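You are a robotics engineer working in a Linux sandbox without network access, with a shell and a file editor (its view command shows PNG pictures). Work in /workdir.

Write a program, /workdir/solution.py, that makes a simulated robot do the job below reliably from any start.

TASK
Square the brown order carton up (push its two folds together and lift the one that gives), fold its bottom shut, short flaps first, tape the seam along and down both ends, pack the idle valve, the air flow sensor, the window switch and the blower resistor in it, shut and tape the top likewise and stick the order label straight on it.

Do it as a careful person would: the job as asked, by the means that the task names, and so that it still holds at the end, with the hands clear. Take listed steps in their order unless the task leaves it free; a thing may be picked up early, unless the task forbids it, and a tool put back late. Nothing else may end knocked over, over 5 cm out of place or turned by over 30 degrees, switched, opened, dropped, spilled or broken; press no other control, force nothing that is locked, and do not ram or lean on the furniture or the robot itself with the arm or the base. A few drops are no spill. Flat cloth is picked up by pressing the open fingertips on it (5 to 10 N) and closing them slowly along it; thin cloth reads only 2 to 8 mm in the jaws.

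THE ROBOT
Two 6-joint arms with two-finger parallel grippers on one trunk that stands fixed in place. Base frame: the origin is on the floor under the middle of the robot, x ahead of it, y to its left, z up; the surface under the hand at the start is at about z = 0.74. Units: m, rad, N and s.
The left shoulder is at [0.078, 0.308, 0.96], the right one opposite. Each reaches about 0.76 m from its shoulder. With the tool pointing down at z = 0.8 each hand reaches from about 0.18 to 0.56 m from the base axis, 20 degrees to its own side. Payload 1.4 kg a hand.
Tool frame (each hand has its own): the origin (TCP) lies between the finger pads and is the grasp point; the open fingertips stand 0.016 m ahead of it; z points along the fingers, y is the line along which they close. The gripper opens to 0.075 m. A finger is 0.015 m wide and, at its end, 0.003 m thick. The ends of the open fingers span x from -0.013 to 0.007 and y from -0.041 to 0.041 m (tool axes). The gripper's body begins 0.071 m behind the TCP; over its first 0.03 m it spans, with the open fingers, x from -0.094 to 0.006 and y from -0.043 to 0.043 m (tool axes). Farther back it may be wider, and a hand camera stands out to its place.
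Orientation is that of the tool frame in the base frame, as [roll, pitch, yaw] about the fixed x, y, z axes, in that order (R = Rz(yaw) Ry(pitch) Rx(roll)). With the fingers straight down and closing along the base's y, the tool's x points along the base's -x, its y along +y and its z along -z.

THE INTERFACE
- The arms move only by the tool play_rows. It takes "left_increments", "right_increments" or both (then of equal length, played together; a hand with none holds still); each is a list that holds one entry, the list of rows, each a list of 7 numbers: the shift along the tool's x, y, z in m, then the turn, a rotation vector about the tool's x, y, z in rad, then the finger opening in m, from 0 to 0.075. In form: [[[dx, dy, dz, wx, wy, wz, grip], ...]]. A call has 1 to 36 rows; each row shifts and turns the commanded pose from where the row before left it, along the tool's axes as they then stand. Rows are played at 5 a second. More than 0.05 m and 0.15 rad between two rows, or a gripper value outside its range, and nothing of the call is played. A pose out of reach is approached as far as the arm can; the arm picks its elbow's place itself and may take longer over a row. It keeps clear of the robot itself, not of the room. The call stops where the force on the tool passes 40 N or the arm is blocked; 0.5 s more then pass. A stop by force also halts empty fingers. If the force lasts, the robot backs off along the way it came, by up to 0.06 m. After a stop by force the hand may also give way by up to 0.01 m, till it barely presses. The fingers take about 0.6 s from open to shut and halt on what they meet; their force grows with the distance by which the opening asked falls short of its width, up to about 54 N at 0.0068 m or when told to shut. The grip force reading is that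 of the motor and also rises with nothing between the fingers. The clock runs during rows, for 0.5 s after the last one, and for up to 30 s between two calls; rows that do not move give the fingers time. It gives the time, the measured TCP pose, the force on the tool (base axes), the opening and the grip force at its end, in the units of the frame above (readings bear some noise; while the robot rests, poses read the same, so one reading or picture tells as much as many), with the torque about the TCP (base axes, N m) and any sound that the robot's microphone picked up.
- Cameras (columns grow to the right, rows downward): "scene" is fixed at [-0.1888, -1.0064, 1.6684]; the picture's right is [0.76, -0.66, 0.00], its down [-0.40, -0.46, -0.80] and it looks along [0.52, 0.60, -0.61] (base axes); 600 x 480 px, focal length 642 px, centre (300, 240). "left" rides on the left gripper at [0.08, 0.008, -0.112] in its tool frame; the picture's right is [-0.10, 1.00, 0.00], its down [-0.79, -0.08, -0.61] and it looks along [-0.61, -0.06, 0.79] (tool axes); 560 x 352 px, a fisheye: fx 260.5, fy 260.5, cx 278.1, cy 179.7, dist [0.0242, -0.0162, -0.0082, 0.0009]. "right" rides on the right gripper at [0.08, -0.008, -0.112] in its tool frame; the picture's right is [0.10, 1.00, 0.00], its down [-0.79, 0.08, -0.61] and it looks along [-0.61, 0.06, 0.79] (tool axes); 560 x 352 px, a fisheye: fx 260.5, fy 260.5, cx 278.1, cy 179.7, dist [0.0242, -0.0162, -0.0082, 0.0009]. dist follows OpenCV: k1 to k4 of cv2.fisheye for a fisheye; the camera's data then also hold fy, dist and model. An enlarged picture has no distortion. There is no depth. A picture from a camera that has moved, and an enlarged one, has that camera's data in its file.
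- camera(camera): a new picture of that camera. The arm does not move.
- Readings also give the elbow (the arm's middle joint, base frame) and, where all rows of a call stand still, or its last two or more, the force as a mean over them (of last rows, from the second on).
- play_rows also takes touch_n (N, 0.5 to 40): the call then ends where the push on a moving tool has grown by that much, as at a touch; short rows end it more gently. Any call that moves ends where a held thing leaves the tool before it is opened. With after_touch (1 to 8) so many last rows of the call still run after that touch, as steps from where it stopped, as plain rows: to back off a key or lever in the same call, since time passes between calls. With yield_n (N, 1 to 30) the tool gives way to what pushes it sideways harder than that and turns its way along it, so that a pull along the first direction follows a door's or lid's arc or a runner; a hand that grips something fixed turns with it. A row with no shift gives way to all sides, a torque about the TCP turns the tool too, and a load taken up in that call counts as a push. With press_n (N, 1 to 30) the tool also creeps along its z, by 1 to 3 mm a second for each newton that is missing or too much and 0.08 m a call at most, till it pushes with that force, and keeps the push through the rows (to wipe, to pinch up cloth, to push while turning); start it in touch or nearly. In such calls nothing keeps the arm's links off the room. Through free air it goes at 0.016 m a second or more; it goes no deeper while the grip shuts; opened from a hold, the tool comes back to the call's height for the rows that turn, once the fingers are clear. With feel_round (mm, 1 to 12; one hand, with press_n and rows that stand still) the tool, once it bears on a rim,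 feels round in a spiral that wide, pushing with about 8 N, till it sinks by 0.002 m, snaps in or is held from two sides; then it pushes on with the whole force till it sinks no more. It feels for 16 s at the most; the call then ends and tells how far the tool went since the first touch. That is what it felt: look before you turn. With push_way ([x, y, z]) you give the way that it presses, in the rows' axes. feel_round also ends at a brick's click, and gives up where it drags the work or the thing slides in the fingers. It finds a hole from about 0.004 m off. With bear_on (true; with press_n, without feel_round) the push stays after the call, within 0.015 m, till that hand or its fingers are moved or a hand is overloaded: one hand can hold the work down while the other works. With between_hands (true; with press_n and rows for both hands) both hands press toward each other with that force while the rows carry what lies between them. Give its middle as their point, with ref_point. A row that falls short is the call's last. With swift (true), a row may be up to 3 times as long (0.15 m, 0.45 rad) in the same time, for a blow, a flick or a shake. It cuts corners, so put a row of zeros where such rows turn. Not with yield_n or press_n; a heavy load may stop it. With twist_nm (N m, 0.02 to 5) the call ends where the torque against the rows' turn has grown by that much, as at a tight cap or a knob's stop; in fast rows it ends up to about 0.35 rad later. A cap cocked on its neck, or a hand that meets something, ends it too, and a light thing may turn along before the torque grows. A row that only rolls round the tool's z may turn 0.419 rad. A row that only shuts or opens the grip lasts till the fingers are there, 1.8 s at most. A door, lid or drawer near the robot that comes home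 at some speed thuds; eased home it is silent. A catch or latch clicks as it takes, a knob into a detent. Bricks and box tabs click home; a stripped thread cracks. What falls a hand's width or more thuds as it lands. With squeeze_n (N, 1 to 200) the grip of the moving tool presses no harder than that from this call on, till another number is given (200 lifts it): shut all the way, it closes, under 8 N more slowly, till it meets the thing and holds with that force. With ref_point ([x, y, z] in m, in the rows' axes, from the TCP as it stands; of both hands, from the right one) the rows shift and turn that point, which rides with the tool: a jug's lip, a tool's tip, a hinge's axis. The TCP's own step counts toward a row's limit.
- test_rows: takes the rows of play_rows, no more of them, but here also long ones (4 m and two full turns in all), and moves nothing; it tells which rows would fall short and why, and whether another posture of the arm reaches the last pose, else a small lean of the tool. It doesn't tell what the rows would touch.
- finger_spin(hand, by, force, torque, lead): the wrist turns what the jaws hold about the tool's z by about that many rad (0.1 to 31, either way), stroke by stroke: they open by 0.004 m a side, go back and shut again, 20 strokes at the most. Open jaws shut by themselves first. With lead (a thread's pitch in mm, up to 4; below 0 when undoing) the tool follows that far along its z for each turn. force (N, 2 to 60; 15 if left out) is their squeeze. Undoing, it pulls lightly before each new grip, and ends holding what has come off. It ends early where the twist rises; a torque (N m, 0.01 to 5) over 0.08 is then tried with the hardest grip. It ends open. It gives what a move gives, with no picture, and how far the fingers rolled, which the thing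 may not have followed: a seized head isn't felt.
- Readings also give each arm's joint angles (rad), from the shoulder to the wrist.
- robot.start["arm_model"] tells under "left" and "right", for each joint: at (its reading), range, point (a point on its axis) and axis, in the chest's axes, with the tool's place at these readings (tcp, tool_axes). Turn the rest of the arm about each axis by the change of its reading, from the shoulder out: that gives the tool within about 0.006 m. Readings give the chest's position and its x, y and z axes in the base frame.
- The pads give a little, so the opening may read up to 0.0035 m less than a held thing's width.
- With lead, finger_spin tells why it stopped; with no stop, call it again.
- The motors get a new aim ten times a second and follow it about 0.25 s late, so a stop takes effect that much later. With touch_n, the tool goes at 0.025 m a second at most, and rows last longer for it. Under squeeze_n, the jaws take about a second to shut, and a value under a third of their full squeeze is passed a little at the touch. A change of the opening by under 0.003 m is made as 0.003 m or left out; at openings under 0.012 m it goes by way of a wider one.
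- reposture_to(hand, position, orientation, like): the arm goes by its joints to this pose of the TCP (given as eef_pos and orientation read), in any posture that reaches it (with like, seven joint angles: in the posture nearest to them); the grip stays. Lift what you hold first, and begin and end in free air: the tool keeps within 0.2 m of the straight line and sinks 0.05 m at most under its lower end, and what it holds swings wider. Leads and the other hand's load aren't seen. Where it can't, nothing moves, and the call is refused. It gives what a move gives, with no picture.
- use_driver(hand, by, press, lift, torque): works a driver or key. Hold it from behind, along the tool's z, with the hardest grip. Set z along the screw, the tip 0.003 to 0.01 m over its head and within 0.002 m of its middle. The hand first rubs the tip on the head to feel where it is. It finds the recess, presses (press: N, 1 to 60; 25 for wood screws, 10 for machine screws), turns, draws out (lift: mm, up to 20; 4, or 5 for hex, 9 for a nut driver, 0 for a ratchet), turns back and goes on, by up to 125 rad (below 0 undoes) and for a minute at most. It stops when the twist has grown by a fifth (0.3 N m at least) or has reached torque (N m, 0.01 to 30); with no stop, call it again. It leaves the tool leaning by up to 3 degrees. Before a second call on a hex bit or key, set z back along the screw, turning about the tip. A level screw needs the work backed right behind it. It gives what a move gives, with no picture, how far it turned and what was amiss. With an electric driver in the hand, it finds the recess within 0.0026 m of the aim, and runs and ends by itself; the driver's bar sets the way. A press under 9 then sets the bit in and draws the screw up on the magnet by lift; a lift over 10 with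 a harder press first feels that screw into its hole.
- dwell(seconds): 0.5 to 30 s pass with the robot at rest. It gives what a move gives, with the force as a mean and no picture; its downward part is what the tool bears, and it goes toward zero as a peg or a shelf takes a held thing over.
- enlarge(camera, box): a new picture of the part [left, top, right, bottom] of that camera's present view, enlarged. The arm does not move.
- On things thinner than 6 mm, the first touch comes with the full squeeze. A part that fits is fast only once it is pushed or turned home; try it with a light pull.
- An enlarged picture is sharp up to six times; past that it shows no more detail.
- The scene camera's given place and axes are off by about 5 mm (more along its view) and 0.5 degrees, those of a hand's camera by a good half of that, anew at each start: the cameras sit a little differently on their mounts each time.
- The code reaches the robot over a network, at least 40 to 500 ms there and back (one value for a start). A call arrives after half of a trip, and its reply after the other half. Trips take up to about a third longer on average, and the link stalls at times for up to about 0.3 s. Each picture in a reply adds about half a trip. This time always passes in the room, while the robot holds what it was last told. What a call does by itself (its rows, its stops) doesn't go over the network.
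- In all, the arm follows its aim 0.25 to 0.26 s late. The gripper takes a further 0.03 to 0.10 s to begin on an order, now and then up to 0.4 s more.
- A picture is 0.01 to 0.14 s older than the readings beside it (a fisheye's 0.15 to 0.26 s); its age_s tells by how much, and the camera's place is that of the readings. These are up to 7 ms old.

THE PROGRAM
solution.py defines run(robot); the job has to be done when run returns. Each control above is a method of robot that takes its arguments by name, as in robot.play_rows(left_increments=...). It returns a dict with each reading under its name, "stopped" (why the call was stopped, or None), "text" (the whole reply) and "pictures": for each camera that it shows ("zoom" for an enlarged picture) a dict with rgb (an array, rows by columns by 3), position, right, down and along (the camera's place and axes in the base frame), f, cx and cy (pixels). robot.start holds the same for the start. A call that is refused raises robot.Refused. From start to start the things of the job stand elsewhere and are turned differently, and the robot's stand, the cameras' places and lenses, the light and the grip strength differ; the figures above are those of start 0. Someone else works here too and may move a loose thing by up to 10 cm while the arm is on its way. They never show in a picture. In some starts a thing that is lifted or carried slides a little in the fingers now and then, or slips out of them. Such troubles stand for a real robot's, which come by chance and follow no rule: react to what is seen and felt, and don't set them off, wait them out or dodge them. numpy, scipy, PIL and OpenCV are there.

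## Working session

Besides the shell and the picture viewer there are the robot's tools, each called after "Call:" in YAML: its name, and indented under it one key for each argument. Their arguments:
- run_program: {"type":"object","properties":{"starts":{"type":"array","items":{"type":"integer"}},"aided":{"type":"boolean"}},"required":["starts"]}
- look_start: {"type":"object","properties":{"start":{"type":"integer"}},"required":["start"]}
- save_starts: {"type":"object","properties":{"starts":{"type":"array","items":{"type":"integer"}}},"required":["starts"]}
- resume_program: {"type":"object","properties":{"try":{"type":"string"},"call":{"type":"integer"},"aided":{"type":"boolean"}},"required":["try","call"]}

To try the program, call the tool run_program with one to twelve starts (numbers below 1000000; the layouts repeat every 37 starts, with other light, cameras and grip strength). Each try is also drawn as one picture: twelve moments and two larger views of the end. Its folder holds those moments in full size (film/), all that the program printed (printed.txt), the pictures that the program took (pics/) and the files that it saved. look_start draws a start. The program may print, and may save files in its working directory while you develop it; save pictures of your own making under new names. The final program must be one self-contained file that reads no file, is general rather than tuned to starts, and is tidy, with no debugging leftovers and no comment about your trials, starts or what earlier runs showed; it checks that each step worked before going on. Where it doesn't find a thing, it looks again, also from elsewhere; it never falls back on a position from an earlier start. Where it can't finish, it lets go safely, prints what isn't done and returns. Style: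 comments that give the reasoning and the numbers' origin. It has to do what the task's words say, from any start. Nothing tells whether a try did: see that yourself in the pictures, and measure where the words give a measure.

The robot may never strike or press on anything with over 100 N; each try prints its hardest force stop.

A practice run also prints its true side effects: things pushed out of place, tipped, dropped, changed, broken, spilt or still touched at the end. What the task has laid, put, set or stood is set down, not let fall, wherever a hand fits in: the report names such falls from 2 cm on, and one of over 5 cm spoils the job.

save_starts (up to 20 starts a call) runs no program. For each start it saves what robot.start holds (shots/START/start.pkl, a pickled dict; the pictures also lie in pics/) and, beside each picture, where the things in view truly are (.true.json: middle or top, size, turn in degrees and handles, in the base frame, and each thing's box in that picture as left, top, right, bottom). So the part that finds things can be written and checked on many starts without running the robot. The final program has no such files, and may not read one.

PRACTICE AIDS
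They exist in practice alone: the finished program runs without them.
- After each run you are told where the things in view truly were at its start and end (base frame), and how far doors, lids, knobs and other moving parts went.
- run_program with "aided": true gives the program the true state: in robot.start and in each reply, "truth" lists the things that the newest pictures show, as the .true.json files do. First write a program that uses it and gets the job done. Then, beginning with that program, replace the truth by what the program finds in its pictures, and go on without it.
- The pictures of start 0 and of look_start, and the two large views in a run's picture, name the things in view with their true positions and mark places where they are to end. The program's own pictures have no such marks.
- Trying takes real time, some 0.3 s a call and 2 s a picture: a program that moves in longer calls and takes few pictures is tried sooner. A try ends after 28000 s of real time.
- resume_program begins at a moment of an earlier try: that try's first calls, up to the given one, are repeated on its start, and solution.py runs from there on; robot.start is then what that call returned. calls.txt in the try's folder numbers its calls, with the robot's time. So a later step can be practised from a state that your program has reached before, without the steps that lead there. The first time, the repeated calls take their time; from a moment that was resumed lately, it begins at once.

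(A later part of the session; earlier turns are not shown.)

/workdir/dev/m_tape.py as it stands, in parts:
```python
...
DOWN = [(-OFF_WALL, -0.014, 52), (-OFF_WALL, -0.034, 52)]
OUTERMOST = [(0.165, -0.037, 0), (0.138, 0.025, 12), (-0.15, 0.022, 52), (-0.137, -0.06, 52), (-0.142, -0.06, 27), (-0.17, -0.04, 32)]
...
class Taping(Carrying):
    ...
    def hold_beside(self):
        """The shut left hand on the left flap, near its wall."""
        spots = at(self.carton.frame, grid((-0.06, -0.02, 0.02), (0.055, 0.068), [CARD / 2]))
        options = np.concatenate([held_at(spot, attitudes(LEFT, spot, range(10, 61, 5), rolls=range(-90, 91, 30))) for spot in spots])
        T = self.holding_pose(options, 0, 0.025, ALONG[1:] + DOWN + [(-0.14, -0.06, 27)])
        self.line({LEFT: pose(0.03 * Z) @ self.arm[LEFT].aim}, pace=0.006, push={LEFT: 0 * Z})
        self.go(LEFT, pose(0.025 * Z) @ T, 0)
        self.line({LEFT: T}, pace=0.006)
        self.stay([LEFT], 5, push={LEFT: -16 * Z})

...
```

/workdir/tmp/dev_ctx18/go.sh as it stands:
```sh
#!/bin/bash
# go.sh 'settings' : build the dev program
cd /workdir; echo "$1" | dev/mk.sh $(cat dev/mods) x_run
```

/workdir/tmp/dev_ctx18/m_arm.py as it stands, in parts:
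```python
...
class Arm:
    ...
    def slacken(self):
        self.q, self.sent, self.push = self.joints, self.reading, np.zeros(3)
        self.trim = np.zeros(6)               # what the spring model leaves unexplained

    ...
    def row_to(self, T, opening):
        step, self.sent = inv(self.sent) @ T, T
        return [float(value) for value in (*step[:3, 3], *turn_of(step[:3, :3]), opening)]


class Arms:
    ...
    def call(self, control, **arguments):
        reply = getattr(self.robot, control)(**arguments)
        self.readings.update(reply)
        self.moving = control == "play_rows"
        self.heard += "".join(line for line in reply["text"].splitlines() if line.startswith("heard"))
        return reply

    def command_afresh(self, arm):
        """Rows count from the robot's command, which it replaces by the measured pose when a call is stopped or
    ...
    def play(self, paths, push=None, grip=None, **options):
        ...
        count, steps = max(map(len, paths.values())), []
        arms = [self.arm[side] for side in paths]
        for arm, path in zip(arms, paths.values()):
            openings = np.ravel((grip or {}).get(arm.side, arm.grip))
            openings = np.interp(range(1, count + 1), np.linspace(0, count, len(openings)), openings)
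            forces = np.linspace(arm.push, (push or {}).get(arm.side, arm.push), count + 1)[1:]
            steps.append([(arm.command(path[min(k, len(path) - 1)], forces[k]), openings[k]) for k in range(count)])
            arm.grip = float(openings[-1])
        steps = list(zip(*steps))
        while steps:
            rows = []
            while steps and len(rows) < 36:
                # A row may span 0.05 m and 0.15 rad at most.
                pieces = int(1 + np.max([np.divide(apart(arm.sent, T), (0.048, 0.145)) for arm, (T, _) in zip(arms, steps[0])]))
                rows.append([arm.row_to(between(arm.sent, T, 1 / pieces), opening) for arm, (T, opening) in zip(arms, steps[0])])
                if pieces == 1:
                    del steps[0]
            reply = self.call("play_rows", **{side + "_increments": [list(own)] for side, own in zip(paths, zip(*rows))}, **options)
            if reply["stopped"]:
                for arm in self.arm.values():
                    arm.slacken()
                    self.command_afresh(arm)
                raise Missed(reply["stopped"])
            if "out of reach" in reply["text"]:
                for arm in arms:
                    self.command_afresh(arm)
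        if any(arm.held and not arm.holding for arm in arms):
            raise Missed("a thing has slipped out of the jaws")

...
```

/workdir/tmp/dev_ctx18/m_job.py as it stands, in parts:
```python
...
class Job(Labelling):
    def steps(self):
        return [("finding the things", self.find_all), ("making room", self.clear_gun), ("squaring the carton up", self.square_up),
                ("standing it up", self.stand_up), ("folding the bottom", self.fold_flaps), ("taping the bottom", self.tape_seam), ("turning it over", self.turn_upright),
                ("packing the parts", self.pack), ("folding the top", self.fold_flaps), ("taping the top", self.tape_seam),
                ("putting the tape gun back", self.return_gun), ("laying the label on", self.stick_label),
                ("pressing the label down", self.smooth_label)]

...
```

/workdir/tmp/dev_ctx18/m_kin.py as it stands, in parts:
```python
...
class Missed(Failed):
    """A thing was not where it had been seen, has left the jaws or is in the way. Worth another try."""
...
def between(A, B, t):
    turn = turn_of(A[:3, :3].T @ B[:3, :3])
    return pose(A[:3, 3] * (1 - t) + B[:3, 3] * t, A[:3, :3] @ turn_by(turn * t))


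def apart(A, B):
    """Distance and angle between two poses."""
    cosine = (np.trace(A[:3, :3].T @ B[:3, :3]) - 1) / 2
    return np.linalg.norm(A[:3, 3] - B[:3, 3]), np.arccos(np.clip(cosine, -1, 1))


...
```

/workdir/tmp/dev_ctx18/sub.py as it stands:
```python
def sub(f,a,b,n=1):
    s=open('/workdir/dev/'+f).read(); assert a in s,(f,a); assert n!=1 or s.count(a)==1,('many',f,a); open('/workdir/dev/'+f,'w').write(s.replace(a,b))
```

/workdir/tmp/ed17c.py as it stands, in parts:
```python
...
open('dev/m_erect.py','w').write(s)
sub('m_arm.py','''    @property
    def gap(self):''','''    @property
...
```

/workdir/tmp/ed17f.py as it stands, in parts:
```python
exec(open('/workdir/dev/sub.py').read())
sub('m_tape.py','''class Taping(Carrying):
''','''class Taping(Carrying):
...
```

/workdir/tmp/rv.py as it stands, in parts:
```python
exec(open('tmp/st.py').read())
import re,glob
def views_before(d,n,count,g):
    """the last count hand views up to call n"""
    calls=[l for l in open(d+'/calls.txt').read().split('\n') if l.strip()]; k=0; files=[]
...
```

```bash
cd /workdir; python3 - <<'E'
exec(open('/workdir/dev/sub.py').read())
sub('m_tape.py','''ALONG[1:] + DOWN + [(-0.14, -0.06, 27)])''','''ALONG[1:] + DOWN + OUTERMOST[2:])''')
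sub('m_arm.py','''        steps = list(zip(*steps))
        while steps:
            rows = []
            while steps and len(rows) < 36:
                # A row may span 0.05 m and 0.15 rad at most.
                pieces = int(1 + np.max([np.divide(apart(arm.sent, T), (0.048, 0.145)) for arm, (T, _) in zip(arms, steps[0])]))
                rows.append([arm.row_to(between(arm.sent, T, 1 / pieces), opening) for arm, (T, opening) in zip(arms, steps[0])])
                if pieces == 1:
                    del steps[0]
            reply = self.call("play_rows", **{side + "_increments": [list(own)] for side, own in zip(paths, zip(*rows))}, **options)
            if reply["stopped"]:
                for arm in self.arm.values():
                    arm.slacken()
                    self.command_afresh(arm)
                raise Missed(reply["stopped"])
            if "out of reach" in reply["text"]:
''','''        steps, done = list(zip(*steps)), 0
        while done < count:
            rows, begun = [], []
            while done < count and len(rows) < 36:
                # A row may span 0.05 m and 0.15 rad at most.
                pieces = int(1 + np.max([np.divide(apart(arm.sent, T), (0.048, 0.145)) for arm, (T, _) in zip(arms, steps[done])]))
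                rows.append([arm.row_to(between(arm.sent, T, 1 / pieces), opening) for arm, (T, opening) in zip(arms, steps[done])])
                begun.append(done + 1)
                done += pieces == 1
            reply = self.call("play_rows", **{side + "_increments": [list(own)] for side, own in zip(paths, zip(*rows))}, **options)
            brushed = re.search(r"in row (\\d+).*left the tool", reply["stopped"] or "")
            if brushed and not any(arm.held for arm in self.arm.values()):        # a flap has touched both open fingers in passing
                done = begun[int(brushed[1]) - 1]
                for arm in self.arm.values():
                    arm.sent = arm.reading
                    self.command_afresh(arm)
            elif reply["stopped"]:
                for arm in self.arm.values():
                    arm.slacken()
                    self.command_afresh(arm)
                raise Missed(reply["stopped"])
            elif "out of reach" in reply["text"]:
''')
E
sed -n 1,14p dev/m_kin.py; grep -n "left the tool" dev/m_*.py | cut -c1-150; sed -n 110,201p dev/m_erect.py; grep -h "left the tool" runs/09*/log.txt runs/10*/log.txt | grep ">>" | wc -l
```

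```text
from contextlib import suppress
from itertools import product

import numpy as np
import cv2
from scipy.optimize import least_squares, minimize
from scipy.sparse.csgraph import dijkstra
from scipy.spatial.distance import cdist
from scipy.spatial.transform import Rotation

LEFT, RIGHT = SIDES = ("left", "right")
X, Y, Z = np.eye(3)


dev/m_arm.py:135:            brushed = re.search(r"in row (\d+).*left the tool", reply["stopped"] or "")
        for higher in (0, -0.0015, 0.0015, -0.0007, 0.0007, -0.003, 0.003, 0):
            if not self.gape:
                self.clear_flat()
            try:
                if self.gape < 80:
                    self.open_carton(higher)
                self.expect(opened(self.flat, 90))
                return self.find_carton(shear=6)
            except Failed as trouble:
                print("MISSED", trouble)
                self.let_go()
            self.carton = None
            if self.gape:
                self.gape = self.look_for_sprung()
            else:
                self.look_for_flat()
        raise Failed("the carton does not open")

    def open_carton(self, higher):
        """One fingertip stands behind the lower fold. The other pushes the raised fold towards it and lifts it."""
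        along = self.flat[:3, 0]
        flat = pose(-0.005 * along) @ self.flat            # where it will lie once it is pushed up to the first fingertip
        lifter, lift, stop, cost = self.plan_opening(flat, higher)
        stopper = other(lifter)
        note(self, lifter, [lift], [cost]); note(self, stopper, [stop], [cost])

        def push(angle, force):
            """Gives how much farther apart the fingertips stay than the folds would be."""
            inward = flat[:3, :3] @ rot(Y, -0.45 * angle) @ -X
            self.line({lifter: fold_arc(flat, angle) @ lift, stopper: stop}, pace=0.004 if angle < 20 else 0.01, rest=3 * (angle < 10),
                      push={lifter: force * inward, stopper: 0.65 * force * along - 0.2 * force * Z})
            trace(self, stopper, angle, 1); trace(self, lifter, angle)
            return (self.arm[lifter].lag - self.arm[stopper].lag) @ along

        def give_up():
            """The fingertips ease off before they part, or they would flick the carton away."""
            self.line({lifter: pose(0.004 * Z) @ lift, stopper: stop}, pace=0.008, push={lifter: -3 * along, stopper: -Z})
            self.line({lifter: [pose(0.012 * along + z * Z) @ lift for z in (0.004, 0.04)], stopper: [stop, pose(0.04 * Z) @ stop]},
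                      pace=0.008, push=dict.fromkeys(SIDES, 0 * Z))
            raise Missed("a fingertip has slipped off its fold")

        self.go_both({lifter: pose(0.014 * along + 0.03 * Z) @ lift, stopper: pose(0.03 * Z) @ stop})
        self.set_grip(lifter, 2 * (at(lift, RIDGE_START)[:, 2].min() - self.table) / abs(lift[2, 1]), 1)
        self.settle(*SIDES)
        # A touch tells where the table lies for each hand; the joints give unseen by 0.003 under it.
        self.line({stopper: stop, lifter: pose(0.014 * along) @ lift}, pace=0.006, rest=2, push=dict.fromkeys(SIDES, -3 * Z))
        trace(self, stopper, 'touch', 1); trace(self, lifter, 'touch')
        lift, stop = pose(min(self.arm[lifter].lag[2] + 0.003, 0) * Z) @ lift, pose(self.arm[stopper].lag[2] * Z) @ stop
        for z, force in ((0.008, 0), (0, 1)):
            self.line({stopper: pose(z * Z) @ stop, lifter: pose(0.014 * along + z * Z) @ lift}, pace=0.003, push=dict.fromkeys(SIDES, -force * Z))
        if self.gape:
            start = fold_arc(flat, self.gape - 1) @ lift
            self.line({lifter: pose(0.02 * along) @ start}, pace=0.012, push={lifter: 0 * Z})
            self.settle(lifter, within=0.001)
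            self.line({lifter: start}, pace=0.004)
            push(self.gape - 1, 4)
        else:
            self.line({lifter: lift}, pace=0.004)
            print('gap', self.arm[lifter].grip, self.arm[lifter].gap); trace(self, lifter, 'in', 1)
            # The fold gives from about 10 N on. The arms bend by some 6 mm; more, and a fingertip has slipped off.
            if push(0, 7) < -0.016:
                give_up()
            for angle, force in ((0, 11), (6, 13), (7, 20), (16, 15)):
                push(angle, force)
            # If the carton has risen flat instead, its folds are now 0.024 farther apart.
            if not -0.026 < push(40, 7) < 0.003:
                give_up()
            self.gape = 40
        self.flat = flat
        for angle in np.linspace(self.gape, 80, 4)[1:]:
            push(angle, 6)
        self.lean_over(lifter, lift, 136, 25)

    def lean_over(self, side, groove, until, seconds):
        """The corners spring back by some 45 degrees, so the carton is held leaning that far past square.
        The fingertip bears down on it, or it would slide away instead."""
        def on_top(angle):
            return pose(0.003 * Z - 0.01 * along) @ fold_arc(self.flat, angle) @ groove

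        along = self.flat[:3, 0]
        self.line({side: on_top(92)}, pace=0.004, push={side: -8 * Z - 2 * along})
        trace(self, side, 92)
        if self.arm[side].lag[2] < -0.0135:
            raise Missed("the carton has got away")
        self.line({other(side): pose(0.03 * Z - 0.015 * along) @ self.arm[other(side)].aim}, pace=0.01, push={other(side): 0 * Z})
        self.solids["carton"] = [Box(self.flat, (-0.13, -0.14, 0), (0.15, 0.14, 0.18))]
        self.make_room(side)
        trace(self, side, 'alone')
        self.line({side: [on_top(angle) for angle in np.linspace(100, until, 5)]}, pace=0.01, push={side: -3 * Z})
        self.wait(seconds)
        trace(self, side, until)
        self.line({side: [on_top(angle) for angle in np.linspace(until, 105, 4)] + [pose(0.035 * Z) @ on_top(95)]}, pace=0.012, push={side: 0 * Z})
18
```

```bash
cd /workdir; cat dev/m_label.py; for f in runs/094*/log.txt runs/10[35]*/log.txt; do grep -B3 ">>.*left the tool" $f | grep -v ">>" | grep -v "^--" | cut -c1-60 | tr '\n' '|' | sed "s|^|$f |"; echo; done | grep .
```

```text
# ------------------------------------------------------------------ the label
# Held by its free end, the tab, it bends a third of the way along, and the rest droops by 15 degrees.

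TAB, REST, DROOP = LABEL[0] / 3, LABEL[0] * 2 / 3, 15
# Ways to hold the tab: place along its edge, turn on it and which way round. The jaws take 0.018 of the 0.024 that overhang.
TAB_HOLDS = grid((-0.02, 0, 0.02), range(-45, 46, 15), (1, -1))
TAB_WAYS = arm_plane(np.radians(TAB_HOLDS[:, 1]))[0]
TAB_GRIPS = held_at(TAB_HOLDS[:, :1] * Y + (0.018 - TAB - 0.007 * np.abs(TAB_WAYS[:, 1:2])) * X, frame_zy(TAB_WAYS, TAB_HOLDS[:, 2:] * Z))


def tab_frame(bend):
    """On the bend, turned with the tab, in the frame of the lying label."""
    return pose((TAB - LABEL[0] / 2) * X, rot(Y, bend))


def hanging_boxes(tab, droop=DROOP):
    half = LABEL[1] / 2
    return [Box(tab, (-TAB, -half, 0), (0, half, 0)), Box(tab @ pose(R=rot(Y, droop)), (0, -half, 0), (REST, half, 0))]


class Labelling(Packing):

    label_hold = None                         # once it is off the feeder: the hand, its grip and the bend to lay it with

    def look_for_label(self):
        points = Box(self.label, -LABEL / 2, LABEL / 2).corners()
        side = min(SIDES, key=lambda side: length(points[0] - FOOT[side]))
        self.make_room(side)
        self.find_label([self.look_at(side, points, 0.25, again) for again in range(2)])

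    def bend_costs(self, side, labels, bends, boxes):
        """For each label and grip the best bend of the tab, and its cost there and with the label lifted."""
        poses = np.array([[labels[:, None] @ pose(lift) @ tab_frame(bend) @ TAB_GRIPS for bend in bends] for lift in (0 * Z, 0.025 * X + 0.085 * Z)])
        costs = self.strain(side, poses, boxes, touching=10, opening=0.02, alone=True)[1].max(0)
        costs += (np.array(bends)[:, None, None] / 40) ** 2
        return np.array(bends)[costs.argmin(0)], costs.min(0)

    def plan_label(self, frame):
        """It goes amid either long flap, either way round, as the sheet shows it."""
        places = np.array([frame @ standing(0, y, yaw, CARD / 2) for y in (FLAP / 2, -FLAP / 2) for yaw in (0, 180)])
        boxes, plans = self.boxes("carton") + [hull(WALL, CARD / 2).placed(frame)], []
        for side in SIDES:
            first, taking = self.bend_costs(side, self.label @ pose([0 * X, -0.03 * X - 0.015 * Z]), (10, 20, 30), boxes)
            last, laying = self.bend_costs(side, places, (22, 32, 42), boxes)
            laying += over(length(places[:, None, :2, 3] - FOOT[other(side)][:2]) - 0.62, 0.04)       # the other hand has to help
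            costs = taking.max(0) + laying + 15 * np.abs(TAB_HOLDS[:, 0]) + (TAB_HOLDS[:, 1] / 50) ** 2
            place, hold = np.unravel_index(costs.argmin(), costs.shape)
            plans.append((costs.min(), side, TAB_GRIPS[hold], first[0, hold], places[place], last[place, hold]))
        return min(plans, key=lambda plan: plan[0])

    def take_label(self, side, grip, bend):
        T, ahead = self.label @ tab_frame(bend) @ grip, self.label[:3, 0]
        self.make_room(side)
        self.go(side, pose(-0.03 * ahead) @ T, 0.055)
        self.line({side: T}, pace=0.008)
        self.settle(side)
        self.set_grip(side, 0, 6, squeeze_n=200)
        self.line({side: pose(0.012 * ahead + 0.07 * Z) @ T}, pace=0.005)

    def true_grip(self, side, grip):
        """How the label really hangs in the jaws, as the other hand sees it. Held beside its middle, it twists by some 10 degrees."""
        def slip(x, y, yaw, twist):
            return standing(x, y, yaw, 0) @ pose(R=rot(X, twist))

        arm = self.arm[side]
        tab, load, arm.load = arm.tool @ inv(grip), arm.load, arm.load[:0]
        self.solids["label"], views = hanging_boxes(tab), []
        for again in range(5):
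            views.append(self.look_at(other(side), np.vstack(corners_of(self.solids["label"])), 0.25, again))
            found, match = fit(patches_of(views, "paper", at(tab, 0.02 * X), 0.1),
                               lambda droop, *move: corners_of(hanging_boxes(tab @ slip(*move), droop)),
                               np.array([DROOP, 0, 0, 0, 0]), (3, 0.005, 0.005, 5, 6), 30)
            print('  hanging', found, match); DRY or cv2.imwrite('seen%04d.jpg' % NCALL[0], overlay(views[-1], hanging_boxes(tab @ slip(*found[1:]), found[0])))
            if again and match > 0.95 - 0.12 * again:
                del self.solids["label"]
                return inv(slip(*found[1:])) @ grip
        del self.solids["label"]
        raise Missed("the label does not hang in the jaws")

    def lay_label(self, place, side, grip, bend):
        """Its far edge comes down first, where it belongs, and the hand swings round that edge. Then the other
        hand presses it on, so that the glue lets go of the lower finger."""
        helper, ahead = other(side), place[:3, 0]
        swing = [pose(REST * ((1 - np.cos(angle)) * ahead + np.sin(angle) * Z)) @ place @ tab_frame(bend)
                 for angle in np.radians(np.linspace(bend + DROOP, 0, 5))]
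        balls = at(inv(grip) @ pose(R=rot(Y, DROOP)), grid((0.01, 0.04, 0.065), (-0.025, 0.025), [0]))
        self.arm[side].load = np.c_[balls, np.full(len(balls), 0.018)]
        self.go(side, pose(0.035 * Z) @ swing[0] @ grip)
        grip = self.true_grip(side, grip)
        self.line({side: pose(0.02 * Z) @ swing[0] @ grip}, pace=0.005)
        self.settle(side, within=0.001)
        self.line({side: swing[0] @ grip}, pace=0.003)
        self.line({side: [tab @ grip for tab in swing]}, pace=0.003)
        save(self, 'laid')
        spots = at(place, grid((0.03, 0.045), (-0.02, 0, 0.02), [0]))
        options = np.concatenate([poking(spot, attitudes(helper, spot, range(-20, 61, 10)), Z) for spot in spots])
        press = self.beside(helper, options, 0.03, self.boxes(), 0, swept(side, [swing[-1] @ grip], self.arm[side].load))
        self.go(helper, pose(0.03 * Z) @ press, 0)
        self.press_on(helper, press)
        # The hand rises as it opens, so that the lower finger stays where it is.
        opened = pose(0.008 * swing[-1][:3, 2]) @ swing[-1] @ grip
        self.line({side: opened}, pace=0.002, grip={side: 0.016})
        self.line({side: pose(-0.04 * swing[-1][:3, 0]) @ opened}, pace=0.004)
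        self.line({helper: pose(0.03 * Z) @ press}, pace=0.006, push={helper: 0 * Z})

    def press_on(self, side, T):
        self.line({side: T}, pace=0.006)
        self.stay([side], 5, push={side: -8 * Z})

    def smooth_label(self):
        """A fingertip presses on all of it in turn; a stroke would drag the carton along."""
        place = self.carton.frame @ self.label_on_carton
        moves = pose(grid((0.044, 0, -0.044), (0, -0.025, 0.025), [0]) @ place[:3, :3].T)
        plans = [(*self.easiest(side, poking(place[:3, 3], attitudes(side, place[:3, 3], range(-20, 51, 10), (-15, 0, 15)), Z),
                                moves, self.boxes(), touching=4, opening=0, alone=True), side) for side in SIDES]
        T, cost, side = min(plans, key=lambda plan: plan[1] + plan[0][2, 2])
        note(self, side, [T], [cost])
        self.make_room(side)
        self.go(side, pose(0.03 * Z) @ moves[0] @ T, 0)
        for move in moves:
            self.line({side: pose(0.015 * Z) @ move @ T}, pace=0.012)
            self.press_on(side, move @ T)
            trace(self, side, 'press')
            self.line({side: pose(0.015 * Z) @ move @ T}, pace=0.005, push={side: 0 * Z})
        self.check_label(place)

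    def check_label(self, place):
        points, views = Box(place, -LABEL / 2, LABEL / 2).corners(), []
        for side in SIDES:
            self.make_room(side)
            views.append(self.look_at(side, points, 0.3))
            found, match = fit(patches_of(views, "paper", place[:3, 3], 0.1), lambda *move: [Box(place @ standing(*move, 0), -LABEL / 2, LABEL / 2).corners()],
                               np.zeros(3), (0.006, 0.006, 4))
            print('  label', found, match); label_true(self, side)
            if match > 0.8 and abs(found[2]) < 6:
                return
        raise Failed("the label does not sit straight on the carton")

    def fetch_label(self):
        """First the carton is shoved to where both hands reach its top."""
        for _ in range(4):
            frame = self.carton.frame
            places, room = self.places(heading(frame[:3, 0]) + np.array([-15, 0, 15, 30]))
            goal = self.better_place(frame, places[np.argsort(over(0.1 - room, 0.04) + 6 * remoteness(places, frame))[:150:10]],
                                     lambda place: self.plan_label(place)[0], 1.5)
            if goal is None:
                break
            self.shove_carton(goal)
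        self.look_for_label()
        cost, side, grip, first, place, last = self.plan_label(self.carton.frame)
        note(self, side, [self.label @ tab_frame(first) @ grip, place @ tab_frame(last) @ grip], [cost])
        self.take_label(side, grip, first)
        self.label_on_carton, self.label_hold = inv(self.carton.frame) @ place, (side, grip, last)

    def stick_label(self):
        if self.label_hold is None:
            self.fetch_label()
        if self.arm[self.label_hold[0]].grip == 0:
            self.lay_label(self.carton.frame @ self.label_on_carton, *self.label_hold)
runs/094_start103/log.txt shift_gun right[0.21] [(40, 23, -25)]|  handle 0.75 1103.8749|  [184] gap 0.0217 roller [ 579. -133. -129.] F [ 3.  0. -7.|
runs/094_start104/log.txt   work cost 0.4|pack_next right[1.21] [(5, -14, -112)]|  parts [459] 0.341 0.070 y-20 m0.97 | 0.350 0.070 y-20 m0.0|  rivals [(20258, -4441, np.float64(-0.99))]|  handle 0.61 1079.3383|  [592] gap 0.0269 roller [371.   5. -37.] F [ 1.  1. -6.] |
runs/094_start108/log.txt   parts [407] 0.490 0.275 y62 m0.54 | 0.496 0.270 y66 m0.00|gap 0.0335|   l down 0.0289 err [-2.  2.  3.] [0. 0. 2.]|  rivals [(18857, -3232, np.float64(-0.99))]|  handle 0.63 1159.5355|  [578] gap 0.0268 roller [ 423. -188.  -30.] F [-0.  1. -4.|hold_flaps right[0] [(44, 58, 9)]|   r across err [  8. -14.  -8.] [ 2. -2.  8.]|   l hold err [-10.   2.  -4.] [-1. -0. 24.]|
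runs/094_start109/log.txt    r 120 err [-2. -4.  3.] [-4.  0.  5.]|  seen [517] t=1252 match 0.960 [ 0.457 -0.228  0.78 ] yaw -|squeeze_crease right[1522.56    3.27] [(3, -4, -40), (0, 0, |
runs/103_start115/log.txt lay_gun_ready right[3.15] [(4, 14, 105)]|shift_gun right[0.62] [(15, 43, -68)]|  handle 0.49 1150.9523|
runs/103_start119/log.txt   work cost 0.3|lay_ready left[3.03] [(19, -8, 22)]|  parts [389] 0.391 0.045 y-70 m0.89 | 0.391 0.054 y-72 m0.0|  parts [427] 0.343 0.074 y-62 m0.87 | 0.350 0.070 y-60 m0.0|gap 0.0472|stow right[2.45] [(31, -9, -110), (27, -8, -110), (23, -7, -|
runs/103_start122/log.txt lay_gun_ready right[0.42] [(4, 15, 105)]|shift_gun right[0.] [(14, 6, -22)]|  handle 0.72 1229.514|
runs/103_start123/log.txt   parts [453] 0.320 0.130 y-56 m0.88 | 0.320 0.130 y-60 m0.0|gap 0.0426|stow right[2.46] [(31, -9, -110), (27, -8, -110), (23, -7, -|
runs/105_start125/log.txt shift_gun right[0.22] [(8, 44, -79)]|  handle 0.89 973.8916|  [662] gap 0.0217 roller [ 527. -185.  -37.] F [ 4.  0. -5.|
runs/105_start128/log.txt lay_ready left[3.05] [(0, 0, 95)]|  parts [378] 0.292 0.082 y33 m0.60 | 0.291 0.082 y33 m0.00|gap 0.0502|
runs/105_start130/log.txt    r 106 err [32. -3. 26.] [-4. -0.  6.]|  seen [499] t=1138 match 0.951 [ 0.441 -0.196  0.792] yaw -|squeeze_crease right[903.65   3.27] [(3, -4, -36), (0, 0, -3|
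runs/105_start131/log.txt   parts [407] 0.405 0.109 y-57 m0.88 | 0.410 0.100 y-60 m0.0|gap 0.0418|stow right[2.73] [(12, -17, -107), (8, -15, -107), (4, -14, |
runs/105_start134/log.txt    r 120 err [-5. 23. -9.] [0. 2. 4.]|  seen [221] t=494 match 0.923 [ 0.464 -0.149  0.88 ] yaw -4|squeeze_crease right[979.39   3.66] [(20, -5, -32), (12, 8, |
runs/105_start135/log.txt    r 120 err [11.  7.  7.] [1. 2. 5.]|  seen [555] t=1416 match 0.940 [ 0.496 -0.176  0.795] yaw -|squeeze_crease right[1262.99    3.43] [(15, 6, -41), (11, 10|
```

```bash
cd /workdir; python3 - <<'E'
exec(open('/workdir/dev/sub.py').read())
sub('m_arm.py','''                for arm in self.arm.values():
                    arm.sent = arm.reading
                    self.command_afresh(arm)
            elif''','''                for arm in self.arm.values():
                    arm.sent = arm.reading if arm in arms else arm.sent
                    self.command_afresh(arm)
            elif''')
sub('m_kin.py','''from contextlib import suppress
''','''import re
from contextlib import suppress
''')
E
cat dev/mk.sh; cat dev/m_find.py | sed -n 95,229p; dev/go.sh ''; timeout 300 python3 dev/dry.py 25 | cut -c1-300
```

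```text
#!/bin/bash
# usage: mk.sh mod1 mod2 ... (stdin = experiment)
cd /workdir; (for m in "$@"; do cat dev/$m.py; echo; done; cat; cat dev/guard.py) > solution.py; python3 -m py_compile solution.py
        spreads = [np.ptp(np.nanpercentile(light, (15, 85))) for light in lights if np.isfinite(light).sum() > 60]
        return np.clip((max(spreads, default=0.2) - 0.2) / 0.1, -1, 1) * (carton.frame[2, 2] < -0.5)

    def find_carton(self, rivals=(), shear=2.5, **folded):
        """Put right where the carton stands and, till its flaps hold it, how far it is out of square. Rivals are other ways it may be.
        Gives how well its tape is seen, from -1 to 1."""
        self.carton.folded.update(folded)
        if self.taped or self.carton.folded[LEFT] >= 45:
            shear = self.carton.shear = 0
        self.solids["carton"] = [box for carton in (self.carton, *rivals) for box in carton.boxes()]
        for again in range(5):
            views = self.view_carton(again)
            for view in views:
                view.hide_boxes(self.boxes("carton", "sheet", "trunk"), nearer=length(self.carton.middle - view.frame[:3, 3]) + 0.08)
            patches = patches_of(views, "card", self.carton.middle, 0.25)
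            fits = [self.fit_carton(patches, carton, shear) for carton in (self.carton, *rivals)]
            # Its outline is much the same whichever side it lies on, but its tape and its opening tell.
            strips = [Patch(view, "tape", self.carton.middle, 0.25) for view in views if min(self.carton.folded.values()) == 90]

            def tape(carton, ends):
                return np.concatenate([[0], *(strip.under(carton.tape(strip.frame[:3, 3], ends)) for strip in strips)])

            scores = np.array([area * (1 + 0.06 * self.gapes(views, carton)) + tape(carton, False).sum() + 2 * tape(carton, True).sum()
                               for area, _, carton in fits])
            best = scores.argmax() if scores.max() > scores[0] + 0.012 * abs(fits[0][0]) else 0
            area, match, carton = fits[best]
            seen(self, views, carton, match); area < 6000 and print('  area', area); (rivals or strips) and print('  rivals', [(round(f[0]), round(float(self.gapes(views, f[2])), 1), round(tape(f[2], 0).sum()), round(tape(f[2], 1).sum()), round(float(agreement(tape(f[2], 0))), 2)) for f in fits])
            # A few hundred pixels of brown floor are no carton, and one that seems to have its opening up has to show it.
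            sure = area > 2500 and abs(carton.shear) < 30 and (again > 1 or carton.frame[2, 2] > -0.5 or self.gapes(views, carton) > 0)
            if sure and match > 0.88 - 0.04 * again:
                self.expect(carton)
                return agreement(tape(carton, False))
        raise Failed("the carton does not stand as it should")

    def find_table(self, views):
        blue = [cells for cells in blobs(fused(views, "thing", self.table) < -0.6, 0.03) if len(cells) * CELL ** 2 > 0.02]
        if not blue:
            raise Failed("the table is not in sight")
        self.outline = cv2.approxPolyDP(cv2.convexHull(np.float32(np.vstack(blue))), 0.008, True)[:, 0]
        self.on_table = within(self.outline, GROUND) > 0.004
        for view in views:
            view.mark_table(self.outline, self.table)

    def find_flat(self, views, level=0.0):
        """The flat carton, and from it the table's height where the views allow that."""
        cells = likest(blobs((fused(views, "card", self.table + 0.01) > 0.3) & self.on_table, 0.1), (0.41, 0.27), "flat carton")
        guess = np.r_[rectangle(cells)[0], self.table]
        # The dark slots between the flaps lie 0.035 from the middle, away from the fold that gives.
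        slots = grid(np.arange(-0.045, -0.025, 0.001), (-0.11, -0.09, -0.07, 0.07, 0.09, 0.11), [0.012]).reshape(-1, 6, 3)
        contrast = np.array([[np.ptp(view.sample(np.where(view.hidden, np.nan, view.light), at(standing(*guess), slots * (way, 1, 1)), np.nan), 0)
                              for view in views] for way in (1, -1)])
        guess[2] += 180 * (np.nanmedian(contrast[1]) > np.nanmedian(contrast[0]))
        found, _ = fit(patches_of(views, "card", guess[[0, 1, 3]], 0.27, 8),
                       lambda *place: corners_of(flat_boxes(standing(*place) @ pose(-SHORT / 2 * X))), guess, (0.006, 0.006, 1.5, level))
        self.table, self.flat = found[3], standing(*found) @ pose(-SHORT / 2 * X)
        self.solids["carton"] = flat_boxes(self.flat)

    def find_sheet(self, views):
        white = blobs((fused(views, "paper", self.table + 0.01) > 0.5) & self.on_table, 0.02)
        if not white:
            raise Failed("the instruction sheet is not in sight")
        # Its foot is the longest edge that faces the robot.
        hull = cv2.approxPolyDP(cv2.convexHull(np.float32(white[0])), 0.015, True)[:, 0]
        edges = np.roll(hull, -1, 0) - hull
        k = edges[:, 1].argmin()
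        foot = standing(*(hull[k] + edges[k] / 2), heading(edges[k]) + 90, self.table)
        found, _ = fit(patches_of(views, "paper", at(foot, (0.07, 0, 0.13)), 0.3),
                       lambda *place: corners_of(sheet_boxes(foot @ standing(*place, 0))[:1]), np.zeros(3), (0.01, 0.02, 2))
        self.solids["sheet"] = sheet_boxes(foot @ standing(*found, 0))

    def find_gun(self, views):
        """The roll's hub is the broadest red thing on the table, and what is red beside that is the handle."""
        height = self.table + GUN_HALF
        for view in views:
            view.hide_boxes(self.solids["sheet"][:1] + self.solids["carton"])
        roll = GROUND[self.on_table][cv2.blur(fused(views, "red", height + GUN_HALF), (15, 15))[self.on_table].argmax(), :2]
        red = roll - GROUND[fused(views, "red", height) > 0.3][:, :2]
        yaw = heading(red[np.abs(length(red) - 0.14) < 0.055].sum(0)) - 11
        guess = np.r_[roll - (rot(Z, yaw) @ ROLL)[:2], yaw]
        found, match = fit(patches_of(views, "gun", (*guess[:2], height), 0.19),
                           lambda *place: [at(standing(*place, height), solid) for solid in GUN_SHAPE], guess, (0.012, 0.012, 6))
        seen_gun(self, views, match, standing(*found, height))
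        if match < 0.6:
            raise Failed("the tape gun is not in sight")
        self.expect_gun(standing(*found, height))

    def expect_gun(self, gun):
        self.gun, self.solids["gun"] = gun, gun_boxes(gun)

    def find_label(self, views):
        height = self.table + FEEDER_HEIGHT
        guess = rectangle(likest(blobs((fused(views, "paper", height) > 0) & self.on_table, 0.04), LABEL[:2], "label"))[0]
        found, _ = fit(patches_of(views, "paper", (*guess[:2], height), 0.1),
                       lambda *place: [Box(standing(*place, height), -LABEL / 2, LABEL / 2).corners()], guess, (0.004, 0.004, 3))
        # The feeder hands the label out towards the worker.
        self.label = standing(*found[:2], wrap(found[2], 180), height)
        self.solids["feeder"] = feeder_boxes(self.label)

    def expect_parts(self, parts):
        self.parts, self.solids["parts"] = list(parts), [*map(part_box, parts)]

    def find_parts(self, views, count, region=True):
        """Whatever else lies on that region of the table and has a part's size. Tells whether there are that many."""
        height, found = self.table + PART[2] / 2, []
        known = self.boxes("trunk", "parts")
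        for view in views:
            view.hide_boxes(known + [Box(self.label, -LABEL / 2, LABEL / 2)])
        clear = np.min([box.distance(GROUND + height * Z) for box in known], 0) > 0.008
        for cells in blobs((fused(views, "part", height) > 0.4) & self.on_table & clear & region, 0.012):
            sides = rectangle(cells)[1]
            if 0.0006 < len(cells) * CELL ** 2 < 0.009 and (sides > (0.04, 0.016)).all() and min(length(cells[0] - FOOT[side][:2]) for side in SIDES) < 0.85:
                # Two parts that nearly touch make one patch.
                shares = cv2.kmeans(np.float32(cells), 1 + int(sides[0] > 0.105), None, (cv2.TERM_CRITERIA_MAX_ITER, 20, 0), 3,
                                    cv2.KMEANS_PP_CENTERS)[1][:, 0]
                for own in (cells[shares == k] for k in set(shares)):
                    found.append(self.fit_part(views, standing(*own.mean(0), heading(np.linalg.eigh(np.cov(own.T))[1][:, 1]), self.table)))
        seen_parts(self, views, found)
        self.expect_parts([part for part, match in sorted(found, key=lambda fitted: -fitted[1])[:count] if match > 0.2])
        return len(self.parts) == count

    def look_for_parts(self, count, near):
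        """Ever wider round the places where parts were last known to be."""
        points = at_each(np.array(near), 0.07 * Box.SIGNS[::2] * (1, 1, 0)).reshape(-1, 3) * (1, 1, 0) + self.table * Z
        views, away = [], length(GROUND[:, :, None, :2] - np.array(near)[:, :2, 3]).min(-1)
        for again in range(6):
            views.append(self.look_at(SIDES[again % 3 == 2], points, 0.4, again, self.boxes("trunk", "parts", "sheet", "gun")))
            if self.find_parts(views, count, away < 0.2 + 0.1 * again):
                return True
        return False

    def fit_part(self, views, guess, turned=12):
        found, match = fit(patches_of(views, "part", at(guess, PART[2] / 2 * Z), 0.075),
                           lambda x, y, yaw, *size: [part_box(guess @ standing(x, y, yaw, 0), size).corners()],
                           np.r_[0, 0, 0, PART - 0.01 * Y], (0.004, 0.004, turned, 0.002, 0.005, 0.002))
        return guess @ standing(*found[:3], 0), match
25: DRAG2:6, workplR 4.1, lay_reR 5.3, squeezR 3.9, SHOVE13, SHOVE13, SHOVE13, DRAG1:6, lay_reL 5.4, stowR 3.2, lay_reL 4.0, pack_nR 2.8, stowR 3.4, lay_reR 3.7, stowR 2.6, squeezR 3.4 => ok (sim 1362 cpu 84)
```

Call:
run_program:
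  starts: [125,128,131,136,137,138,139,140,141,142,143,144]
  aided: true

```text
start 125: the program ran to its end; ended at 2152 s after 986 calls; force stops 1, the hardest at 43 N; side effects: none; picture: runs/106_start125/film.png
truly, at the start (base frame, m): brown order carton middle [0.333, -0.273, 0.74], turned -97.0 degrees; idle valve middle [0.416, -0.047, 0.757], turned -144.0 degrees; brown order carton inside top [0.289, -0.267, 0.827], turned -97.0 degrees; air flow sensor middle [0.311, 0.061, 0.752], turned 147.0 degrees; window switch middle [0.268, -0.033, 0.754], turned 87.0 degrees; blower resistor middle [0.498, 0.082, 0.754], turned 161.0 degrees; order label middle [0.572, -0.131, 0.814], turned -73.0 degrees; brown order carton left bottom flap middle [0.248, -0.227, 0.747], turned to 0.0 degrees (shut 90.0, open 0.0); brown order carton left wall middle [0.337, -0.238, 0.747], turned to 2.0 degrees (shut 90.0, open 0.0); brown order carton front bottom flap middle [0.24, -0.261, 0.74], turned to 0.0 degrees (shut 90.0, open 0.0); brown order carton left top flap middle [0.426, -0.249, 0.747], turned to 0.0 degrees (shut 90.0, open 0.0); brown order carton front top flap middle [0.426, -0.284, 0.74], turned to 0.0 degrees (shut 90.0, open 0.0); brown order carton back wall middle [0.312, -0.441, 0.75], turned to 178.0 degrees (shut 90.0, open 0.0); brown order carton back bottom flap middle [0.219, -0.43, 0.75], turned to 0.0 degrees (shut 90.0, open 0.0); brown order carton right bottom flap middle [0.218, -0.465, 0.743], turned to -0.0 degrees (shut 90.0, open 0.0); brown order carton right wall middle [0.308, -0.476, 0.743], turned to 2.0 degrees (shut 90.0, open 0.0)
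truly, at the end (base frame, m): brown order carton middle [0.504, -0.253, 0.791], turned -69.0 degrees; air flow sensor middle [0.311, 0.061, 0.752], turned 147.0 degrees; order label middle [0.572, -0.131, 0.814], turned -73.0 degrees; brown order carton back top flap middle [0.383, -0.302, 0.842], turned to 90.3 degrees (shut 90.0, open 0.0); brown order carton right top flap middle [0.45, -0.359, 0.838], turned to 90.1 degrees (shut 90.0, open 0.0); brown order carton back wall middle [0.342, -0.317, 0.791], turned to 91.0 degrees (shut 90.0, open 0.0); brown order carton front top flap middle [0.463, -0.269, 0.842], turned to 90.2 degrees (shut 90.0, open 0.0); brown order carton right wall middle [0.466, -0.399, 0.791], turned to 89.0 degrees (shut 90.0, open 0.0); brown order carton left top flap middle [0.396, -0.212, 0.838], turned to 90.0 degrees (shut 90.0, open 0.0); brown order carton back bottom flap middle [0.383, -0.302, 0.74], turned to 90.0 degrees (shut 90.0, open 0.0)
truly, parts that move: brown order carton left bottom flap turns from 90 (shut) to 0 (open) degrees: 0 at the start, 0 to 115.7 on the way, 89.7 at the end; brown order carton left wall turns from 90 (shut) to 0 (open) degrees: 2 at the start, 2 to 135 on the way, 89 at the end; brown order carton front bottom flap turns from 90 (shut) to 0 (open) degrees: 0 at the start, -3.7 to 90.3 on the way, 90 at the end; brown order carton left top flap turns from 90 (shut) to 0 (open) degrees: 0 at the start, 0 to 117.1 on the way, 90 at the end; brown order carton front top flap turns from 90 (shut) to 0 (open) degrees: 0 at the start, -1.3 to 90.3 on the way, 90.2 at the end; brown order carton back wall turns from 90 (shut) to 0 (open) degrees: 178 at the start, 45 to 178 on the way, 91 at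 the end; brown order carton back bottom flap turns from 90 (shut) to 0 (open) degrees: 0 at the start, -12 to 90.3 on the way, 90 at the end; brown order carton right bottom flap turns from 90 (shut) to 0 (open) degrees: -0 at the start, -1.3 to 154.3 on the way, 89.7 at the end
FAILED step 9 the left arm is blocked on its way

start 128: the program ran to its end; ended at 1710 s after 808 calls; force stops 0; side effects: none; picture: runs/106_start128/film.png
truly, at the start (base frame, m): brown order carton middle [0.366, -0.083, 0.742], turned -74.0 degrees; idle valve middle [0.588, 0.187, 0.758], turned -16.0 degrees; brown order carton inside top [0.323, -0.096, 0.829], turned -74.0 degrees; air flow sensor middle [0.303, 0.08, 0.753], turned 30.0 degrees; window switch middle [0.339, 0.28, 0.756], turned 52.0 degrees; blower resistor middle [0.248, 0.209, 0.755], turned 161.0 degrees; order label middle [0.464, 0.338, 0.815], turned -104.0 degrees; brown order carton left bottom flap middle [0.27, -0.074, 0.749], turned to 0.0 degrees (shut 90.0, open 0.0); label feeder middle [0.489, 0.331, 0.778], turned -104.0 degrees; brown order carton front bottom flap middle [0.275, -0.109, 0.742], turned to 0.0 degrees (shut 90.0, open 0.0); brown order carton left wall middle [0.356, -0.05, 0.749], turned to 2.0 degrees (shut 90.0, open 0.0); brown order carton left top flap middle [0.443, -0.025, 0.749], turned to 0.0 degrees (shut 90.0, open 0.0); brown order carton back bottom flap middle [0.321, -0.272, 0.752], turned to 0.0 degrees (shut 90.0, open 0.0); brown order carton front top flap middle [0.456, -0.058, 0.742], turned to 0.0 degrees (shut 90.0, open 0.0); brown order carton back wall middle [0.412, -0.247, 0.752], turned to 178.0 degrees (shut 90.0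, open 0.0); brown order carton right bottom flap middle [0.335, -0.305, 0.745], turned to -0.0 degrees (shut 90.0, open 0.0)
truly, at the end (base frame, m): brown order carton middle [0.572, -0.108, 0.793], turned -48.0 degrees; order label middle [0.537, -0.132, 0.845], turned -139.0 degrees; label feeder middle [0.489, 0.331, 0.778], turned -104.0 degrees; brown order carton back top flap middle [0.473, -0.192, 0.843], turned to 90.2 degrees (shut 90.0, open 0.0); brown order carton back wall middle [0.441, -0.221, 0.793], turned to 89.1 degrees (shut 90.0, open 0.0)
truly, parts that move: brown order carton left bottom flap turns from 90 (shut) to 0 (open) degrees: 0 at the start, 0 to 119.2 on the way, 89.7 at the end; brown order carton front bottom flap turns from 90 (shut) to 0 (open) degrees: 0 at the start, -3.4 to 90.4 on the way, 90 at the end; brown order carton left wall turns from 90 (shut) to 0 (open) degrees: 2 at the start, 2 to 135 on the way, 90.9 at the end; brown order carton left top flap turns from 90 (shut) to 0 (open) degrees: 0 at the start, 0 to 118.5 on the way, 90 at the end; brown order carton back bottom flap turns from 90 (shut) to 0 (open) degrees: 0 at the start, -7.7 to 90.3 on the way, 90 at the end; brown order carton front top flap turns from 90 (shut) to 0 (open) degrees: 0 at the start, -1.9 to 90.3 on the way, 90.3 at the end; brown order carton back wall turns from 90 (shut) to 0 (open) degrees: 178 at the start, 45 to 178 on the way, 89.1 at the end; brown order carton right bottom flap turns from 90 (shut) to 0 (open) degrees: -0 at the start, -1.2 to 155.7 on the way, 89.7 at the end
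DONE 13

start 131: the program ran to its end; ended at 1737 s after 810 calls; force stops 0; side effects: none; picture: runs/106_start131/film.png
truly, at the start (base frame, m): brown order carton middle [0.519, -0.246, 0.733], turned -87.0 degrees; idle valve middle [0.554, 0.025, 0.749], turned 127.0 degrees; brown order carton inside top [0.475, -0.248, 0.82], turned -87.0 degrees; air flow sensor middle [0.643, 0.179, 0.744], turned -126.0 degrees; window switch middle [0.443, 0.12, 0.747], turned -14.0 degrees; blower resistor middle [0.409, 0.038, 0.746], turned -79.0 degrees; order label middle [0.734, 0.016, 0.807], turned -127.0 degrees; brown order carton left bottom flap middle [0.428, -0.215, 0.74], turned to 0.0 degrees (shut 90.0, open 0.0); brown order carton front bottom flap middle [0.426, -0.251, 0.733], turned to 0.0 degrees (shut 90.0, open 0.0); brown order carton left wall middle [0.518, -0.211, 0.74], turned to 2.0 degrees (shut 90.0, open 0.0); brown order carton back bottom flap middle [0.434, -0.42, 0.743], turned to 0.0 degrees (shut 90.0, open 0.0); brown order carton left top flap middle [0.607, -0.206, 0.74], turned to 0.0 degrees (shut 90.0, open 0.0); brown order carton right bottom flap middle [0.44, -0.455, 0.736], turned to -0.0 degrees (shut 90.0, open 0.0); brown order carton front top flap middle [0.613, -0.241, 0.733], turned to 0.0 degrees (shut 90.0, open 0.0); brown order carton back wall middle [0.528, -0.416, 0.743], turned to 178.0 degrees (shut 90.0, open 0.0); brown order carton back top flap middle [0.622, -0.411, 0.743], turned to 0.0 degrees (shut 90.0, open 0.0)
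truly, at the end (base frame, m): brown order carton middle [0.569, -0.106, 0.784], turned -32.0 degrees; order label middle [0.505, -0.213, 0.836], turned -122.0 degrees; brown order carton back top flap middle [0.502, -0.218, 0.834], turned to 90.3 degrees (shut 90.0, open 0.0); brown order carton back wall middle [0.479, -0.255, 0.784], turned to 91.1 degrees (shut 90.0, open 0.0)
truly, parts that move: brown order carton left bottom flap turns from 90 (shut) to 0 (open) degrees: 0 at the start, 0 to 118.9 on the way, 89.7 at the end; brown order carton front bottom flap turns from 90 (shut) to 0 (open) degrees: 0 at the start, -3 to 90.5 on the way, 90 at the end; brown order carton left wall turns from 90 (shut) to 0 (open) degrees: 2 at the start, 2 to 135 on the way, 88.9 at the end; brown order carton back bottom flap turns from 90 (shut) to 0 (open) degrees: 0 at the start, -8.5 to 90.3 on the way, 90 at the end; brown order carton left top flap turns from 90 (shut) to 0 (open) degrees: 0 at the start, 0 to 118.1 on the way, 90 at the end; brown order carton right bottom flap turns from 90 (shut) to 0 (open) degrees: -0 at the start, -1.3 to 157.2 on the way, 89.7 at the end; brown order carton front top flap turns from 90 (shut) to 0 (open) degrees: 0 at the start, -2.4 to 90.3 on the way, 90.2 at the end; brown order carton back wall turns from 90 (shut) to 0 (open) degrees: 178 at the start, 45 to 178 on the way, 91.1 at the end
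DONE 13

start 136: the program ran to its end; ended at 1616 s after 717 calls; force stops 0; side effects: none; picture: runs/106_start136/film.png
truly, at the start (base frame, m): brown order carton middle [0.544, -0.265, 0.749], turned -124.0 degrees; idle valve middle [0.526, -0.046, 0.766], turned -144.0 degrees; brown order carton inside top [0.507, -0.24, 0.836], turned -124.0 degrees; air flow sensor middle [0.716, 0.11, 0.761], turned 92.0 degrees; window switch middle [0.496, 0.15, 0.763], turned -44.0 degrees; blower resistor middle [0.538, 0.05, 0.763], turned -13.0 degrees; order label middle [0.742, -0.047, 0.823], turned -129.0 degrees; brown order carton back bottom flap middle [0.371, -0.353, 0.759], turned to 0.0 degrees (shut 90.0, open 0.0); brown order carton right bottom flap middle [0.355, -0.385, 0.752], turned to -0.0 degrees (shut 90.0, open 0.0); brown order carton front bottom flap middle [0.466, -0.212, 0.749], turned to 0.0 degrees (shut 90.0, open 0.0); brown order carton left bottom flap middle [0.489, -0.185, 0.756], turned to 0.0 degrees (shut 90.0, open 0.0); brown order carton back wall middle [0.449, -0.406, 0.759], turned to 178.0 degrees (shut 90.0, open 0.0); brown order carton left wall middle [0.563, -0.236, 0.756], turned to 2.0 degrees (shut 90.0, open 0.0); brown order carton back top flap middle [0.527, -0.458, 0.759], turned to 0.0 degrees (shut 90.0, open 0.0); brown order carton front top flap middle [0.621, -0.317, 0.749], turned to 0.0 degrees (shut 90.0, open 0.0); brown order carton left top flap middle [0.638, -0.286, 0.756], turned to 0.0 degrees (shut 90.0, open 0.0)
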